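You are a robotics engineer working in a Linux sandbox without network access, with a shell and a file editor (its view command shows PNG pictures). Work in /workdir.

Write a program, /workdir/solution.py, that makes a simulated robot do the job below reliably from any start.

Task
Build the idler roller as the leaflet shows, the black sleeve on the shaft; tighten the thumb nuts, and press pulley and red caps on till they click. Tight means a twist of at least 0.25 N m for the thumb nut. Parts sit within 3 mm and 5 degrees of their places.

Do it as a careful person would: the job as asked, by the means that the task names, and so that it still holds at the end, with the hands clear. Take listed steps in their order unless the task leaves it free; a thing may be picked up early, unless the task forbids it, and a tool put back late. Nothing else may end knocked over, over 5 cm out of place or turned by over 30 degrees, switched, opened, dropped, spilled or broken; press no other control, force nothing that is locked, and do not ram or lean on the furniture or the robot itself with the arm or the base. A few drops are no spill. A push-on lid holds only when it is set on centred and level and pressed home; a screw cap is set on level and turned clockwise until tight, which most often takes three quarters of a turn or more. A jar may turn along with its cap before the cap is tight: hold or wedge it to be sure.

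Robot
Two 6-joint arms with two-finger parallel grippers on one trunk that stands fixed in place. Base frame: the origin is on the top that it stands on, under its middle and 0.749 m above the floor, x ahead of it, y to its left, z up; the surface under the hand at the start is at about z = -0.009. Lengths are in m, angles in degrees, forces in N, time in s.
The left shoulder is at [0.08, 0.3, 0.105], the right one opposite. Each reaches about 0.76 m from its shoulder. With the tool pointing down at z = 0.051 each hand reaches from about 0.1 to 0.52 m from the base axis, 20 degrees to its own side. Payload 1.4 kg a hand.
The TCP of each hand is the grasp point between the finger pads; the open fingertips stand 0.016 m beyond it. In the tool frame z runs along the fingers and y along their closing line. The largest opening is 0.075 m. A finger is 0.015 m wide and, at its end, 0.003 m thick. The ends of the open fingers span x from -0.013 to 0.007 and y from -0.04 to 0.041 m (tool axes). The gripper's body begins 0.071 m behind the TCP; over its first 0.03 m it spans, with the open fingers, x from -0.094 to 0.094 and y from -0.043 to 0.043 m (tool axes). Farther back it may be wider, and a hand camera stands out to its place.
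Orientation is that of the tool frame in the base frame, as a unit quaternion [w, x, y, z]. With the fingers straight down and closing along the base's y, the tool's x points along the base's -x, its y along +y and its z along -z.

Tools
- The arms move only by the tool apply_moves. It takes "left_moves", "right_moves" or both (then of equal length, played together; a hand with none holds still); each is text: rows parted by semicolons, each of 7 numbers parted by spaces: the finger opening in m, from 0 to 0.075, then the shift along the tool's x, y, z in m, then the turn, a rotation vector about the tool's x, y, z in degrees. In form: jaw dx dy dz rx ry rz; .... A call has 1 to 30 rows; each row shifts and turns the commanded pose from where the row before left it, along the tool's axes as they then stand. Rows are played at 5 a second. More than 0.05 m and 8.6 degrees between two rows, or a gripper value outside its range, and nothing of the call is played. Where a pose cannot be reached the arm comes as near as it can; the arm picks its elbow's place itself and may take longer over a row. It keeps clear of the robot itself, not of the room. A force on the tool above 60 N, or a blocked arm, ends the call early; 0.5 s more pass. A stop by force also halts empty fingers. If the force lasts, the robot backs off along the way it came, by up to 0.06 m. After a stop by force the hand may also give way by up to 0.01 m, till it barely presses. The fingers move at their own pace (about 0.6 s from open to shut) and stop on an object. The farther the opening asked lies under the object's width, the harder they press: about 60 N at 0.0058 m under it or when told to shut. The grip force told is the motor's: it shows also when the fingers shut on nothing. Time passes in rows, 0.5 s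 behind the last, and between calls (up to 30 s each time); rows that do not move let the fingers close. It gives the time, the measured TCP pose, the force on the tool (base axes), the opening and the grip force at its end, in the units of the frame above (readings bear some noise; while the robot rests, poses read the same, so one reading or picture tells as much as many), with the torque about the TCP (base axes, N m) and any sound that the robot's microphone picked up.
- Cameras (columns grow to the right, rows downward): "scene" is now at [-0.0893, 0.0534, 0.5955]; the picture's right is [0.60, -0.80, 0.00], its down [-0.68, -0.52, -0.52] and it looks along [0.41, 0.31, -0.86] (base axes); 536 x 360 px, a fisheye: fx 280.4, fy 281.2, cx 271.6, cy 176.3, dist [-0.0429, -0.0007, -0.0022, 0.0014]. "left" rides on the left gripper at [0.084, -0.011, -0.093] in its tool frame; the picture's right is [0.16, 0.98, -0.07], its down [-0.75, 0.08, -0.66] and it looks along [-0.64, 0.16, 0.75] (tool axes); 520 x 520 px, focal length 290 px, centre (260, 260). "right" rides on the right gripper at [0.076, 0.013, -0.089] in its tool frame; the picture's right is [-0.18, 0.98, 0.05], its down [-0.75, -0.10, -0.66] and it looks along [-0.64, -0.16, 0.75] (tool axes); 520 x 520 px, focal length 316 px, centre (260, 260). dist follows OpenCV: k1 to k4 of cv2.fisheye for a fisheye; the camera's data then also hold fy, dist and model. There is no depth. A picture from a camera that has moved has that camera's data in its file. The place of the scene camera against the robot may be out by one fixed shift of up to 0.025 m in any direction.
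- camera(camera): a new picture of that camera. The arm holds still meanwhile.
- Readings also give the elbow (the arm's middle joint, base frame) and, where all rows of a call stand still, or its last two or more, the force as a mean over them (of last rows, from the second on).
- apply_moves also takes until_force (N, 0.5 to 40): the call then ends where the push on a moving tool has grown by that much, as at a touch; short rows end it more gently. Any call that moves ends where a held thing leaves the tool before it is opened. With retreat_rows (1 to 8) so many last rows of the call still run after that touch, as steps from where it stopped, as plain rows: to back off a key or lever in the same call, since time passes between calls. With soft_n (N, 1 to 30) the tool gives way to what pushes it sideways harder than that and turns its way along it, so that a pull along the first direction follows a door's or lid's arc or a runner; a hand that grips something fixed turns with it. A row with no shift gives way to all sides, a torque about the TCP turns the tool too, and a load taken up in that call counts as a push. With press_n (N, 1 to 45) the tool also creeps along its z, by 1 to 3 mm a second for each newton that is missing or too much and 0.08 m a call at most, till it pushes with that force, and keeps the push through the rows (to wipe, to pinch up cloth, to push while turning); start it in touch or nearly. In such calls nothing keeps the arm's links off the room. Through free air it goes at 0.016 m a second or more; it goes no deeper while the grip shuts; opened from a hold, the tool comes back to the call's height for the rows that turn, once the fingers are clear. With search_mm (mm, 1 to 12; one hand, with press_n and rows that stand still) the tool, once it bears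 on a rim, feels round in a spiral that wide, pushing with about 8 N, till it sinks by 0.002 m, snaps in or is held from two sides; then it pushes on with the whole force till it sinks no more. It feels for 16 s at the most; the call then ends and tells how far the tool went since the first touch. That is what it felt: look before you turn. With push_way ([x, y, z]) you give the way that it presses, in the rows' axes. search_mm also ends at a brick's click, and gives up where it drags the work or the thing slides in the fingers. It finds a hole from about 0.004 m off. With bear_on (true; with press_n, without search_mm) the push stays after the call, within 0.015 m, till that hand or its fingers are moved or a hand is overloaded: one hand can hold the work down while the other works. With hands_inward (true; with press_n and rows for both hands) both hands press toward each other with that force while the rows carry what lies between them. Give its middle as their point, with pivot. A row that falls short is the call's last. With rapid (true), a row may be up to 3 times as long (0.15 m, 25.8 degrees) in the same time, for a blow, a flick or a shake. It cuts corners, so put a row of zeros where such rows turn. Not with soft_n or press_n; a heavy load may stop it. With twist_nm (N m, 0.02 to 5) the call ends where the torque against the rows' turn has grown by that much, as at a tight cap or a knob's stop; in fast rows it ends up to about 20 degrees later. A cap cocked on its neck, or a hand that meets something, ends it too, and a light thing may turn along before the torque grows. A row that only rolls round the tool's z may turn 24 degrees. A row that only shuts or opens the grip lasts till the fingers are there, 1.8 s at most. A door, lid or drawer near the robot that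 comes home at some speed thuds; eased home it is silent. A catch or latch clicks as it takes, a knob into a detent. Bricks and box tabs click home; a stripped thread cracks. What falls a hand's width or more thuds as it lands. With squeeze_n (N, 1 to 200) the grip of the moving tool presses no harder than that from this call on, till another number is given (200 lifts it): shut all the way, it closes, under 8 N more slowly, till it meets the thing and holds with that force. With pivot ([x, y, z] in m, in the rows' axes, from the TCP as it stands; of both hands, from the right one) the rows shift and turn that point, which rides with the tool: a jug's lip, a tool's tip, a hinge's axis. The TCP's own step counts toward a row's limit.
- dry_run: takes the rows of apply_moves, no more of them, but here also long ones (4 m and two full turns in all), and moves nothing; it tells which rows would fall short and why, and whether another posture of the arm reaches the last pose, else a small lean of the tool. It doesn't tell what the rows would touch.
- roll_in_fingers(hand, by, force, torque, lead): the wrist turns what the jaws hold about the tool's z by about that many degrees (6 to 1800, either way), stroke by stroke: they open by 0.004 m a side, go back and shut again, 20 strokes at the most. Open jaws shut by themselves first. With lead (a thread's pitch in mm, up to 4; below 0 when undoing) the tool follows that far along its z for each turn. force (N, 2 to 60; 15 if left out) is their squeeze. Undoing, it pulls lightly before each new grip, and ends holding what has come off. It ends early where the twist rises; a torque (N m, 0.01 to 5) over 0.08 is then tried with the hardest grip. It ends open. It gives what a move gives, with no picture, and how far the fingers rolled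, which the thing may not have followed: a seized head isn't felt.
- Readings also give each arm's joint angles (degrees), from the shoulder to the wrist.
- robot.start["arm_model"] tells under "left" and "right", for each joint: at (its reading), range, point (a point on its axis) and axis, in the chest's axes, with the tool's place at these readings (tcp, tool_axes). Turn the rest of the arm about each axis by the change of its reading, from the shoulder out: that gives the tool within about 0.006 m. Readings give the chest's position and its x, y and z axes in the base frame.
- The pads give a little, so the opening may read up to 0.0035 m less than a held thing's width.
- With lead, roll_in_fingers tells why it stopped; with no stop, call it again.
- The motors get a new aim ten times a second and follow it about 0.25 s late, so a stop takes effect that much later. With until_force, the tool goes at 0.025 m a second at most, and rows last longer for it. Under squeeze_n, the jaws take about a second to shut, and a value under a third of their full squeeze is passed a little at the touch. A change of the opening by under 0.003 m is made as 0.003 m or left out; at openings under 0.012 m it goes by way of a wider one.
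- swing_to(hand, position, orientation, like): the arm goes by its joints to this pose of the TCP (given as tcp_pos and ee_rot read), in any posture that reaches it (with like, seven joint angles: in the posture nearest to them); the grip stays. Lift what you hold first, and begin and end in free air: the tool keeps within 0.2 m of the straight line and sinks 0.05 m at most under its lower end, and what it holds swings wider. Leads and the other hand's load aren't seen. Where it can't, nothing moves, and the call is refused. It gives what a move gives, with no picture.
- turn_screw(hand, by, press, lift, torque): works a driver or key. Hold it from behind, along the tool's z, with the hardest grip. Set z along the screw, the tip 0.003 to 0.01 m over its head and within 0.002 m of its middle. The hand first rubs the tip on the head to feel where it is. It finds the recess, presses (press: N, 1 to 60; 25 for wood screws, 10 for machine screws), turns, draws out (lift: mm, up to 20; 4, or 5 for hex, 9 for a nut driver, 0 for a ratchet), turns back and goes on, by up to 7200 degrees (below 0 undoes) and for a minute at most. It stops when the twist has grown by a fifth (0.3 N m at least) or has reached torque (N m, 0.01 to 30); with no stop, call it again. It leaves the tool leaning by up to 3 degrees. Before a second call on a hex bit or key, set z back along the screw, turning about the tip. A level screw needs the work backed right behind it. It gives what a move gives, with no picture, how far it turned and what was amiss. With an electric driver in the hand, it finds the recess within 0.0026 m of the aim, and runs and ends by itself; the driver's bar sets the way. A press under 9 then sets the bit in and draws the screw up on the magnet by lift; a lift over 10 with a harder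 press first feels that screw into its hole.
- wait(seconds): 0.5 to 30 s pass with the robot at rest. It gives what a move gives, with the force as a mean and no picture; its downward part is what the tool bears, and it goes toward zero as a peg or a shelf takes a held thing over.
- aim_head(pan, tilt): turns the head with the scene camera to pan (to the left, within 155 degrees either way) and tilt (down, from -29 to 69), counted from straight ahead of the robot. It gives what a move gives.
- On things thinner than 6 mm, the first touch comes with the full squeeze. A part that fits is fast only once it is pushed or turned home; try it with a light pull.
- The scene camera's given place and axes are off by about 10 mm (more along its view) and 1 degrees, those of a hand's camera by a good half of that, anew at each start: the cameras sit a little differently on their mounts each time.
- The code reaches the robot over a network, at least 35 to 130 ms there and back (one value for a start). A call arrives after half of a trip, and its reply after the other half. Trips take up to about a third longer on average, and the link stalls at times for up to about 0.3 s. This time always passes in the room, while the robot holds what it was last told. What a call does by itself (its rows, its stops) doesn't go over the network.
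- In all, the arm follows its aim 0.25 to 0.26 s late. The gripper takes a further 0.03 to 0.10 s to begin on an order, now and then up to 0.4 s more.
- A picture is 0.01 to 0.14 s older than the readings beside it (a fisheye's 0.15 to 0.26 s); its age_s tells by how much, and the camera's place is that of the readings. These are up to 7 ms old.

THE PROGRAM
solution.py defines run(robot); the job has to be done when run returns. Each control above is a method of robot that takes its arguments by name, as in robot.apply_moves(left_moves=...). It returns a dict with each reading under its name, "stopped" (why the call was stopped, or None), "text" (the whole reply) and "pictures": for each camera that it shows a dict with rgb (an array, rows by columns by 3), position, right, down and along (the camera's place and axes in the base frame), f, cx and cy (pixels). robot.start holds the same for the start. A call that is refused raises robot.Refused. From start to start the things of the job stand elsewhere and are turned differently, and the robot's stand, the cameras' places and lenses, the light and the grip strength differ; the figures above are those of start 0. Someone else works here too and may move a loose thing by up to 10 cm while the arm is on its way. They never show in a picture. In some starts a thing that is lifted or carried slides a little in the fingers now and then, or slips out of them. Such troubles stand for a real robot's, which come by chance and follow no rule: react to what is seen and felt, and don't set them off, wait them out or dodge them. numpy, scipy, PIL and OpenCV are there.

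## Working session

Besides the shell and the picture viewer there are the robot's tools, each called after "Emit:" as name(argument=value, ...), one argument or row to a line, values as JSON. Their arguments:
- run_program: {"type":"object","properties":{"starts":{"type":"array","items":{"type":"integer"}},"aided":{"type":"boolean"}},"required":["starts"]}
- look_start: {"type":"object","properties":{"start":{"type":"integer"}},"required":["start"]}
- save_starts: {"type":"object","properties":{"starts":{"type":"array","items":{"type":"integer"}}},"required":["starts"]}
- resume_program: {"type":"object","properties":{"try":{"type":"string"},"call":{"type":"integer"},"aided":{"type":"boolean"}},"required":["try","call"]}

Start 0 reads:
clock: 0.0
left_tcp_pos: [0.3973, 0.2925, 0.1132]
left_ee_rot: [-0.006, -0.004, 1.0, -0.008]
left_force: [0.6, -0.2, -1.3]
left_moment: [0.01, 0.01, 0.0]
left_gripper_width: 0.075
left_finger_force: 0.0
left_joint angles: [0.7, 25.1, 0.0, 76.6, 78.9, 89.1, 1.1]
left_elbow: [0.1921, 0.2979, 0.3439]
right_tcp_pos: [0.3979, -0.2944, 0.1214]
right_ee_rot: [-0.01, 0.005, 1.0, 0.005]
right_force: [0.1, -0.1, -0.6]
right_moment: [0.0, 0.0, 0.02]
right_gripper_width: 0.075
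right_finger_force: 0.1
right_joint angles: [0.5, 25.9, 0.0, 73.8, 81.5, 89.4, 1.1]
right_elbow: [0.1952, -0.2991, 0.3429]
chest position: [-0.0002, -0.0001, 0.1048]
chest axes: [[1.0, 0.0, 0.0], [0.0, 1.0, 0.0], [0.0, 0.0, 1.0]]
head pan, tilt: [37.1, 58.9]
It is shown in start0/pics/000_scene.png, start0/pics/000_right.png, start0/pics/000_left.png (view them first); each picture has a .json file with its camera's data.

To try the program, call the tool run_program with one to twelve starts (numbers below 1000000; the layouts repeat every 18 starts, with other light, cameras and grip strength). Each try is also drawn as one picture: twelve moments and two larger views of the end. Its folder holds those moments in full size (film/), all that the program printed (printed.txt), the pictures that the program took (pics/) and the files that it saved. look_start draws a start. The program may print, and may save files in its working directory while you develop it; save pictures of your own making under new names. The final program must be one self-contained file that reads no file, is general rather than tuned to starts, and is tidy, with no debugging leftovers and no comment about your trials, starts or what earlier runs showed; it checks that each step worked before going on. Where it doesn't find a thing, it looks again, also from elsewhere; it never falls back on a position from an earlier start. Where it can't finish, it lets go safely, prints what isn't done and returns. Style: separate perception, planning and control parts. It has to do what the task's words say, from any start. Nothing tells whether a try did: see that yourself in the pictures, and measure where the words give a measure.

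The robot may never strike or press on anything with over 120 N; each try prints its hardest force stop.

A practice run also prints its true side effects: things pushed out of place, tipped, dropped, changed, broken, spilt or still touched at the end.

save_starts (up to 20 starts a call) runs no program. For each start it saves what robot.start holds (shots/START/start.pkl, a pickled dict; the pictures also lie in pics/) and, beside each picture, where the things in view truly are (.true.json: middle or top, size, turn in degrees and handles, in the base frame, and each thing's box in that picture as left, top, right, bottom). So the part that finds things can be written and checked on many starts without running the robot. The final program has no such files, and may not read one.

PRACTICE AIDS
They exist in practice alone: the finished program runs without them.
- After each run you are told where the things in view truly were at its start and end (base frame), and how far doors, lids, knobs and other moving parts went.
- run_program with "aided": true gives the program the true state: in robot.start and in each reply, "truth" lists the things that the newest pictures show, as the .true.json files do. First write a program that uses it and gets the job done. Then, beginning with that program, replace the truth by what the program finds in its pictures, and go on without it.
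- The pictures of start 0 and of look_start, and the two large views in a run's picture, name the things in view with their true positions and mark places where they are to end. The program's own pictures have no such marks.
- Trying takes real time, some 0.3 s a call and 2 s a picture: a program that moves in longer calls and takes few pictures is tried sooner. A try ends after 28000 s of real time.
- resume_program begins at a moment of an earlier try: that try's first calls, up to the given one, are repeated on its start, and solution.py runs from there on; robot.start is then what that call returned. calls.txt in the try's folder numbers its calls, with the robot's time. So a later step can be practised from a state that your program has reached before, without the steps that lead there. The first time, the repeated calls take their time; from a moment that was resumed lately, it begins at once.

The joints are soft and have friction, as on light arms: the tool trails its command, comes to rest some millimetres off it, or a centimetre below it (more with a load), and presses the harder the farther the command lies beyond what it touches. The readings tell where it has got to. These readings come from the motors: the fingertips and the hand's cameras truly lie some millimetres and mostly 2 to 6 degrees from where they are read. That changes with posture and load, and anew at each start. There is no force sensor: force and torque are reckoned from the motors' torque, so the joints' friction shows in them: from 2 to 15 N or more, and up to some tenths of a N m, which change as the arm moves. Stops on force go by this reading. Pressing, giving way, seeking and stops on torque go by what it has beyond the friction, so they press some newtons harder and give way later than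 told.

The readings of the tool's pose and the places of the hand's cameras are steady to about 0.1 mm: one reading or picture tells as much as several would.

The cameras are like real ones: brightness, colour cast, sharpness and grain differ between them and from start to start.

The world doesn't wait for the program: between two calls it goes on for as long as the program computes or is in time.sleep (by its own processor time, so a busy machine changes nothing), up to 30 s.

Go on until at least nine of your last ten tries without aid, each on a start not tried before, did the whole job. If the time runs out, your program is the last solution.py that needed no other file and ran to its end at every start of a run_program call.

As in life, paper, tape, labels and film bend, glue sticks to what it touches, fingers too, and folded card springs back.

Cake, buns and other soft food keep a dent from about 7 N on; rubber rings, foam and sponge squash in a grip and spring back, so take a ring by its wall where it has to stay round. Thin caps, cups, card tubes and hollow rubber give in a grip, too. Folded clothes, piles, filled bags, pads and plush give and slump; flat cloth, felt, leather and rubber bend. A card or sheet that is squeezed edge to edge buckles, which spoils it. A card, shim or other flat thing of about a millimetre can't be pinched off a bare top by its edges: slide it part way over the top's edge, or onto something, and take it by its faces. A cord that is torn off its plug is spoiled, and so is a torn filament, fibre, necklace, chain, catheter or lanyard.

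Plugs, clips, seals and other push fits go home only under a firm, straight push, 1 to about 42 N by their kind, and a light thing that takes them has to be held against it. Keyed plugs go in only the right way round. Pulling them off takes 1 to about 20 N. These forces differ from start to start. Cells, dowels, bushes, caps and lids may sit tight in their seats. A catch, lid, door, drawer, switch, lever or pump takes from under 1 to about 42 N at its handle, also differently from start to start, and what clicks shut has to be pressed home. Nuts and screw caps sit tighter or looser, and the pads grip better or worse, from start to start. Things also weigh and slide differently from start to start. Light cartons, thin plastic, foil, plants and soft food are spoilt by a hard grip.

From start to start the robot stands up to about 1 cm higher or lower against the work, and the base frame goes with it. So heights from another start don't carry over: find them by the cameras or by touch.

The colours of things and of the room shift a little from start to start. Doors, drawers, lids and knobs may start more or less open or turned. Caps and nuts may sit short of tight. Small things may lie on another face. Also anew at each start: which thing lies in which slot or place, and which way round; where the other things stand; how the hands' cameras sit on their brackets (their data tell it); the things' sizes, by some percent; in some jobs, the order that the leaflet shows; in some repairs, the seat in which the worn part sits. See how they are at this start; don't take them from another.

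```bash
cd /workdir; ls -laR . | head -50; cat start0/pics/*.json; nproc; free -g; python3 -c "import cv2, numpy, scipy; print(cv2.__version__, numpy.__version__, scipy.__version__)"; python3 --version
```

```text
.:
total 16
drwxr-xr-x  4 agent agent 4096 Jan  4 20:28 .
drwxr-xr-x 22 root  root  4096 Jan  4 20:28 ..
drwxr-xr-x  2 agent agent 4096 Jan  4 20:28 pics
drwxr-xr-x  3 agent agent 4096 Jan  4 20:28 start0

./pics:
total 8
drwxr-xr-x 2 agent agent 4096 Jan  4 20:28 .
drwxr-xr-x 4 agent agent 4096 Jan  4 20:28 ..

./start0:
total 12
drwxr-xr-x 3 agent agent 4096 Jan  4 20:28 .
drwxr-xr-x 4 agent agent 4096 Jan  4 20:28 ..
drwxr-xr-x 2 agent agent 4096 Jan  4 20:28 pics

./start0/pics:
total 940
drwxr-xr-x 2 agent agent   4096 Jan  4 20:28 .
drwxr-xr-x 3 agent agent   4096 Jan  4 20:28 ..
-rw-r--r-- 1 agent agent    196 Jan  1  1970 000_left.json
-rw-r--r-- 1 agent agent 328183 Jan  1  1970 000_left.png
-rw-r--r-- 1 agent agent    198 Jan  1  1970 000_right.json
-rw-r--r-- 1 agent agent 353405 Jan  1  1970 000_right.png
-rw-r--r-- 1 agent agent    275 Jan  1  1970 000_scene.json
-rw-r--r-- 1 agent agent 250215 Jan  1  1970 000_scene.png
{"position": [0.3136, 0.2827, 0.2074], "right": [-0.1695, 0.9838, 0.0584], "down": [0.7557, 0.0917, 0.6484], "along": [0.6326, 0.154, -0.759], "f": 289.6, "cx": 260.0, "cy": 260.0, "age_s": 0.035}{"position": [0.3241, -0.2831, 0.2118], "right": [0.1932, 0.98, -0.0475], "down": [0.7607, -0.119, 0.6381], "along": [0.6196, -0.1594, -0.7685], "f": 316.3, "cx": 260.0, "cy": 260.0, "age_s": 0.027}{"position": [-0.0893, 0.0534, 0.5955], "right": [0.6032, -0.7976, 0.0], "down": [-0.683, -0.5165, -0.5165], "along": [0.4119, 0.3115, -0.8563], "f": 280.4, "cx": 271.6, "cy": 176.3, "fy": 281.2, "dist": [-0.0429, -0.0007, -0.0022, 0.0014], "model":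 "fisheye", "age_s": 0.22}2
               total        used        free      shared  buff/cache   available
Mem:               3           0           3           0           0           3
Swap:              0           0           0
4.12.0 2.3.5 1.16.1
Python 3.13.15
```

View /workdir/start0/pics/000_scene.png

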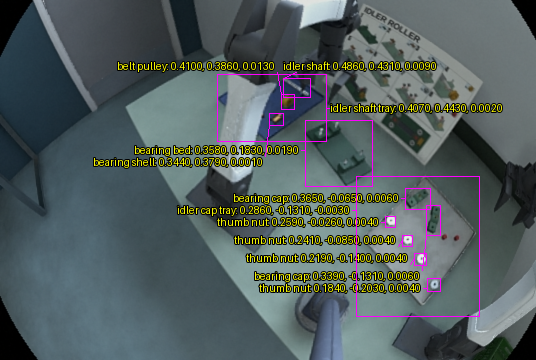

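View /workdir/start0/pics/000_right.png

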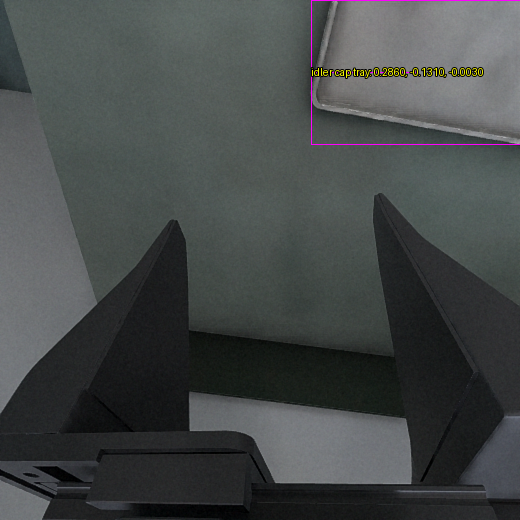

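View /workdir/start0/pics/000_left.png

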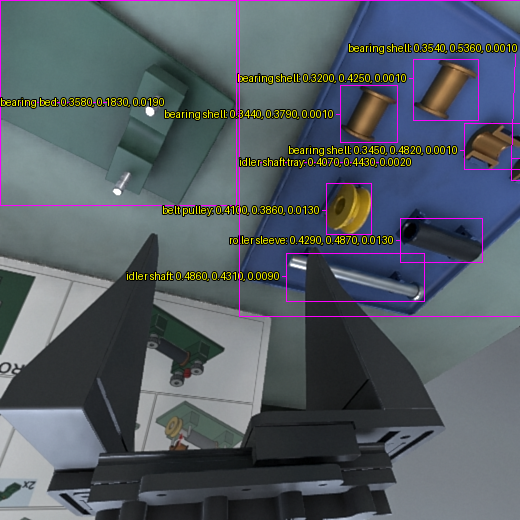

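Emit:
save_starts(
  starts=[0,1,2,3,4,5,6,7,8,9,10,11,12,13,14,15,16,17],
)

```text
shots/0: start.pkl, pics/000_scene.true.json, pics/000_right.true.json, pics/000_left.true.json
shots/1: start.pkl, pics/000_scene.true.json, pics/000_right.true.json, pics/000_left.true.json
shots/2: start.pkl, pics/000_scene.true.json, pics/000_right.true.json, pics/000_left.true.json
shots/3: start.pkl, pics/000_scene.true.json, pics/000_right.true.json, pics/000_left.true.json
shots/4: start.pkl, pics/000_scene.true.json, pics/000_right.true.json, pics/000_left.true.json
shots/5: start.pkl, pics/000_scene.true.json, pics/000_right.true.json, pics/000_left.true.json
shots/6: start.pkl, pics/000_scene.true.json, pics/000_right.true.json, pics/000_left.true.json
shots/7: start.pkl, pics/000_scene.true.json, pics/000_right.true.json, pics/000_left.true.json
shots/8: start.pkl, pics/000_scene.true.json, pics/000_right.true.json, pics/000_left.true.json
shots/9: start.pkl, pics/000_scene.true.json, pics/000_right.true.json, pics/000_left.true.json
shots/10: start.pkl, pics/000_scene.true.json, pics/000_right.true.json, pics/000_left.true.json
shots/11: start.pkl, pics/000_scene.true.json, pics/000_right.true.json, pics/000_left.true.json
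shots/12: start.pkl, pics/000_scene.true.json, pics/000_right.true.json, pics/000_left.true.json
shots/13: start.pkl, pics/000_scene.true.json, pics/000_right.true.json, pics/000_left.true.json
shots/14: start.pkl, pics/000_scene.true.json, pics/000_right.true.json, pics/000_left.true.json
shots/15: start.pkl, pics/000_scene.true.json, pics/000_right.true.json, pics/000_left.true.json
shots/16: start.pkl, pics/000_scene.true.json, pics/000_right.true.json, pics/000_left.true.json
shots/17: start.pkl, pics/000_scene.true.json, pics/000_right.true.json, pics/000_left.true.json
```

Emit:
look_start(
  start=0,
)

```text
clock: 0.0
left_tcp_pos: [0.3973, 0.2925, 0.1132]
left_ee_rot: [-0.006, -0.004, 1.0, -0.008]
left_force: [0.6, -0.2, -1.3]
left_moment: [0.01, 0.01, 0.0]
left_gripper_width: 0.075
left_finger_force: 0.0
left_joint angles: [0.7, 25.1, 0.0, 76.6, 78.9, 89.1, 1.1]
left_elbow: [0.1921, 0.2979, 0.3439]
right_tcp_pos: [0.3979, -0.2944, 0.1214]
right_ee_rot: [-0.01, 0.005, 1.0, 0.005]
right_force: [0.1, -0.1, -0.6]
right_moment: [0.0, 0.0, 0.02]
right_gripper_width: 0.075
right_finger_force: 0.1
right_joint angles: [0.5, 25.9, 0.0, 73.8, 81.5, 89.4, 1.1]
right_elbow: [0.1952, -0.2991, 0.3429]
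chest position: [-0.0002, -0.0001, 0.1048]
chest axes: [[1.0, 0.0, 0.0], [0.0, 1.0, 0.0], [0.0, 0.0, 1.0]]
head pan, tilt: [37.1, 58.9]
pictures: runs/002_start0/pics/000_scene.png, runs/002_start0/pics/000_right.png, runs/002_start0/pics/000_left.png
```

```bash
cd /workdir; ls shots/0 shots/0/pics; cat shots/0/pics/000_scene.true.json; echo; cat shots/0/pics/000_left.true.json; python3 -c "
import pickle
d=pickle.load(open('shots/0/start.pkl','rb'))
for k,v in d.items():
    if k=='pictures':
        for c,p in v.items(): print(c,{a:(b if a!='rgb' else b.shape) for a,b in p.items()})
    else: print(k,':',v)
"
```

```text
shots/0:
pics
start.pkl

shots/0/pics:
000_left.json
000_left.png
000_left.true.json
000_right.json
000_right.png
000_right.true.json
000_scene.json
000_scene.png
000_scene.true.json
{"time_s": 0.0, "things": [{"name": "bearing bed", "centre": [0.358, 0.183, 0.019], "size": [0.188, 0.09, 0.056], "yaw": -113.0, "tilt": 0, "foot_top_z": [-0.009, 0.047], "box": [305, 120, 372, 186]}, {"name": "bearing shell", "centre": [0.354, 0.536, 0.001], "size": [0.029, 0.028, 0.014], "yaw": 80.0, "tilt": 15, "foot_top_z": [-0.009, 0.012]}, {"name": "bearing shell", "centre": [0.345, 0.482, 0.001], "size": [0.029, 0.028, 0.014], "yaw": 80.0, "tilt": 15, "foot_top_z": [-0.009, 0.012]}, {"name": "bearing shell", "centre": [0.32, 0.425, 0.001], "size": [0.029, 0.028, 0.014], "yaw": -7.0, "tilt": 180, "foot_top_z": [-0.006, 0.008]}, {"name": "bearing shell", "centre": [0.344, 0.379, 0.001], "size": [0.029, 0.028, 0.014], "yaw": 172.0, "tilt": 180, "foot_top_z": [-0.006, 0.008], "box": [269, 113, 283, 125]}, {"name": "idler shaft", "centre": [0.486, 0.431, 0.009], "size": [0.021, 0.021, 0.156], "yaw": -10.0, "tilt": 90, "foot_top_z": [-0.002, 0.02], "box": [283, 78, 310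, 97]}, {"name": "roller sleeve", "centre": [0.429, 0.487, 0.013], "size": [0.023, 0.023, 0.075], "yaw": -10.0, "tilt": 90, "foot_top_z": [0.001, 0.025]}, {"name": "bearing cap", "centre": [0.365, -0.065, 0.006], "size": [0.023, 0.073, 0.024], "yaw": -115.0, "tilt": 0, "foot_top_z": [-0.006, 0.018], "box": [405, 188, 430, 209]}, {"name": "bearing cap", "centre": [0.339, -0.131, 0.006], "size": [0.023, 0.073, 0.024], "yaw": -81.0, "tilt": 0, "foot_top_z": [-0.006, 0.018], "box": [426, 205, 440, 235]}, {"name": "belt pulley", "centre": [0.41, 0.386, 0.013], "size": [0.038, 0.038, 0.015], "yaw": -10.0, "tilt": 90, "foot_top_z": [-0.007, 0.033], "box": [281, 94, 294, 109]}, {"name": "thumb nut", "centre": [0.259, -0.026, 0.004], "size": [0.024, 0.024, 0.019], "yaw": -122.0, "tilt": 0, "foot_top_z": [-0.006, 0.013], "box": [385, 216, 395, 227]}, {"name": "thumb nut", "centre": [0.241, -0.085, 0.004], "size": [0.024, 0.024, 0.019], "yaw": 10.0, "tilt": 0, "foot_top_z": [-0.006, 0.013], "box": [402, 235, 412, 246]}, {"name": "thumb nut", "centre": [0.219, -0.14, 0.004], "size": [0.024, 0.024, 0.019], "yaw": -173.0, "tilt": 0, "foot_top_z": [-0.006, 0.013], "box": [414, 253, 426, 265]}, {"name": "thumb nut", "centre": [0.184, -0.203, 0.004], "size": [0.024, 0.024, 0.019], "yaw": -82.0, "tilt": 0, "foot_top_z": [-0.006, 0.013], "box": [427, 278, 440, 291]}, {"name": "idler shaft tray", "centre": [0.407, 0.443, 0.002], "size": [0.226, 0.244, 0.023], "yaw": -100.0, "tilt": 0, "foot_top_z": [-0.009, 0.014], "box": [217, 74, 326, 141]}, {"name": "idler cap tray", "centre": [0.286, -0.131, -0.003], "size": [0.226, 0.269, 0.013], "yaw": -105.0, "tilt": 0, "foot_top_z": [-0.009, 0.004], "box": [356, 176, 479, 316]}]}
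{"time_s": 0.0, "things": [{"name": "bearing bed", "centre": [0.358, 0.183, 0.019], "size": [0.188, 0.09, 0.056], "yaw": -113.0, "tilt": 0, "foot_top_z": [-0.009, 0.047], "box": [0, 0, 236, 205]}, {"name": "bearing shell", "centre": [0.354, 0.536, 0.001], "size": [0.029, 0.028, 0.014], "yaw": 80.0, "tilt": 15, "foot_top_z": [-0.009, 0.012], "box": [511, 158, 520, 180]}, {"name": "bearing shell", "centre": [0.345, 0.482, 0.001], "size": [0.029, 0.028, 0.014], "yaw": 80.0, "tilt": 15, "foot_top_z": [-0.009, 0.012], "box": [464, 123, 520, 169]}, {"name": "bearing shell", "centre": [0.32, 0.425, 0.001], "size": [0.029, 0.028, 0.014], "yaw": -7.0, "tilt": 180, "foot_top_z": [-0.006, 0.008], "box": [413, 59, 478, 120]}, {"name": "bearing shell", "centre": [0.344, 0.379, 0.001], "size": [0.029, 0.028, 0.014], "yaw": 172.0, "tilt": 180, "foot_top_z": [-0.006, 0.008], "box": [340, 85, 397, 142]}, {"name": "idler shaft", "centre": [0.486, 0.431, 0.009], "size": [0.021, 0.021, 0.156], "yaw": -10.0, "tilt": 90, "foot_top_z": [-0.002, 0.02], "box": [286, 253, 424, 301]}, {"name": "roller sleeve", "centre": [0.429, 0.487, 0.013], "size": [0.023, 0.023, 0.075], "yaw": -10.0, "tilt": 90, "foot_top_z": [0.001, 0.025], "box": [400, 218, 482, 262]}, {"name": "bearing cap", "centre": [0.365, -0.065, 0.006], "size": [0.023, 0.073, 0.024], "yaw": -115.0, "tilt": 0, "foot_top_z": [-0.006, 0.018]}, {"name": "bearing cap", "centre": [0.339, -0.131, 0.006], "size": [0.023, 0.073, 0.024], "yaw": -81.0, "tilt": 0, "foot_top_z": [-0.006, 0.018]}, {"name": "belt pulley", "centre": [0.41, 0.386, 0.013], "size": [0.038, 0.038, 0.015], "yaw": -10.0, "tilt": 90, "foot_top_z": [-0.007, 0.033], "box": [326, 183, 371, 234]}, {"name": "thumb nut", "centre": [0.259, -0.026, 0.004], "size": [0.024, 0.024, 0.019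], "yaw": -122.0, "tilt": 0, "foot_top_z": [-0.006, 0.013]}, {"name": "thumb nut", "centre": [0.241, -0.085, 0.004], "size": [0.024, 0.024, 0.019], "yaw": 10.0, "tilt": 0, "foot_top_z": [-0.006, 0.013]}, {"name": "thumb nut", "centre": [0.219, -0.14, 0.004], "size": [0.024, 0.024, 0.019], "yaw": -173.0, "tilt": 0, "foot_top_z": [-0.006, 0.013]}, {"name": "thumb nut", "centre": [0.184, -0.203, 0.004], "size": [0.024, 0.024, 0.019], "yaw": -82.0, "tilt": 0, "foot_top_z": [-0.006, 0.013]}, {"name": "idler shaft tray", "centre": [0.407, 0.443, 0.002], "size": [0.226, 0.244, 0.023], "yaw": -100.0, "tilt": 0, "foot_top_z": [-0.009, 0.014], "box": [239, 0, 520, 316]}, {"name": "idler cap tray", "centre": [0.286, -0.131, -0.003], "size": [0.226, 0.269, 0.013], "yaw": -105.0, "tilt": 0, "foot_top_z": [-0.009, 0.004]}]}stopped : None
text : clock: 0.0
left_tcp_pos: [0.3973, 0.2925, 0.1132]
left_ee_rot: [-0.006, -0.004, 1.0, -0.008]
left_force: [0.6, -0.2, -1.3]
left_moment: [0.01, 0.01, 0.0]
left_gripper_width: 0.075
left_finger_force: 0.0
left_joint angles: [0.7, 25.1, 0.0, 76.6, 78.9, 89.1, 1.1]
left_elbow: [0.1921, 0.2979, 0.3439]
right_tcp_pos: [0.3979, -0.2944, 0.1214]
right_ee_rot: [-0.01, 0.005, 1.0, 0.005]
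right_force: [0.1, -0.1, -0.6]
right_moment: [0.0, 0.0, 0.02]
right_gripper_width: 0.075
right_finger_force: 0.1
right_joint angles: [0.5, 25.9, 0.0, 73.8, 81.5, 89.4, 1.1]
right_elbow: [0.1952, -0.2991, 0.3429]
chest position: [-0.0002, -0.0001, 0.1048]
chest axes: [[1.0, 0.0, 0.0], [0.0, 1.0, 0.0], [0.0, 0.0, 1.0]]
head pan, tilt: [37.1, 58.9]
clock : 0.0
left_tcp_pos : [0.3973, 0.2925, 0.1132]
left_ee_rot : [-0.006, -0.004, 1.0, -0.008]
left_force : [0.6, -0.2, -1.3]
left_moment : [0.01, 0.01, 0.0]
left_gripper_width : 0.075
left_finger_force : 0.0
left_joint angles : [0.7, 25.1, 0.0, 76.6, 78.9, 89.1, 1.1]
left_elbow : [0.1921, 0.2979, 0.3439]
right_tcp_pos : [0.3979, -0.2944, 0.1214]
right_ee_rot : [-0.01, 0.005, 1.0, 0.005]
right_force : [0.1, -0.1, -0.6]
right_moment : [0.0, 0.0, 0.02]
right_gripper_width : 0.075
right_finger_force : 0.1
right_joint angles : [0.5, 25.9, 0.0, 73.8, 81.5, 89.4, 1.1]
right_elbow : [0.1952, -0.2991, 0.3429]
chest position : [-0.0002, -0.0001, 0.1048]
chest axes : [[1.0, 0.0, 0.0], [0.0, 1.0, 0.0], [0.0, 0.0, 1.0]]
head pan, tilt : [37.1, 58.9]
scene {'position': array([-0.0893,  0.0534,  0.5955]), 'right': array([ 0.6032, -0.7976,  0.    ]), 'down': array([-0.683 , -0.5165, -0.5165]), 'along': array([ 0.4119,  0.3115, -0.8563]), 'f': 280.4, 'cx': 271.6, 'cy': 176.3, 'fy': 281.2, 'dist': array([-0.0429, -0.0007, -0.0022,  0.0014]), 'model': 'fisheye', 'age_s': 0.22, 'rgb': (360, 536, 3)}
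right {'position': array([ 0.3241, -0.2831,  0.2118]), 'right': array([ 0.1932,  0.98  , -0.0475]), 'down': array([ 0.7607, -0.119 ,  0.6381]), 'along': array([ 0.6196, -0.1594, -0.7685]), 'f': 316.3, 'cx': 260.0, 'cy': 260.0, 'age_s': 0.027, 'rgb': (520, 520, 3)}
left {'position': array([0.3136, 0.2827, 0.2074]), 'right': array([-0.1695,  0.9838,  0.0584]), 'down': array([0.7557, 0.0917, 0.6484]), 'along': array([ 0.6326,  0.154 , -0.759 ]), 'f': 289.6, 'cx': 260.0, 'cy': 260.0, 'age_s': 0.035, 'rgb': (520, 520, 3)}
arm_model : {'left': {'at': [0.71, 25.11, 0.0, 76.64, 78.88, 89.13, 1.07], 'range': [[-148.0, 173.0], [-88.0, 118.0], [0.0, 0.0], [2.0, 175.0], [-88.0, 88.0], [2.0, 178.0], [-118.0, 118.0]], 'point': [[0.06, 0.3, -0.0409], [0.08, 0.2997, 0.0], [0.08, 0.2997, 0.0], [0.192, 0.2983, 0.2391], [0.4441, 0.2952, 0.2479], [0.4828, 0.2947, 0.1735], [0.4429, 0.2947, 0.1386]], 'axis': [[0.0, 0.0, -1.0], [0.0125, 0.9999, 0.0], [0.0, 0.0, 0.0], [0.0125, 0.9999, 0.0], [0.0125, 0.9999, 0.0], [0.9999, -0.0125, -0.0112], [0.0114, 0.015, 0.9998]], 'slides': [False, False, False, False, False, False, False], 'tcp': [0.3974, 0.2925, 0.0081], 'tool_axes': [[-0.9999, -0.0062, 0.0114], [-0.0064, 0.9999, -0.0149], [-0.0114, -0.015, -0.9998]]}, 'right': {'at': [0.48, 25.85, 0.0, 73.79, 81.53, 89.38, 1.11], 'range': [[-148.0, 173.0], [-88.0, 118.0], [0.0, 0.0], [2.0, 175.0], [-88.0, 88.0], [2.0, 178.0], [-118.0, 118.0]], 'point': [[0.06, -0.3, -0.0409], [0.08, -0.2998, 0.0], [0.08, -0.2998, 0.0], [0.1951, -0.2988, 0.2376], [0.4467, -0.2967, 0.2557], [0.4847, -0.2964, 0.1809], [0.4445, -0.2964, 0.1464]], 'axis': [[0.0, 0.0, 1.0], [-0.0084, 1.0, 0.0], [0.0, 0.0, 0.0], [-0.0084, 1.0, 0.0], [-0.0084, 1.0, 0.0], [-0.9998, -0.0084, 0.0205], [-0.0206, 0.0107, -0.9997]], 'slides': [False, False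, False, False, False, False, False], 'tcp': [0.3978, -0.2945, 0.0164], 'tool_axes': [[-0.9997, 0.011, 0.0208], [0.0112, 0.9999, 0.0105], [-0.0206, 0.0107, -0.9997]]}}
```

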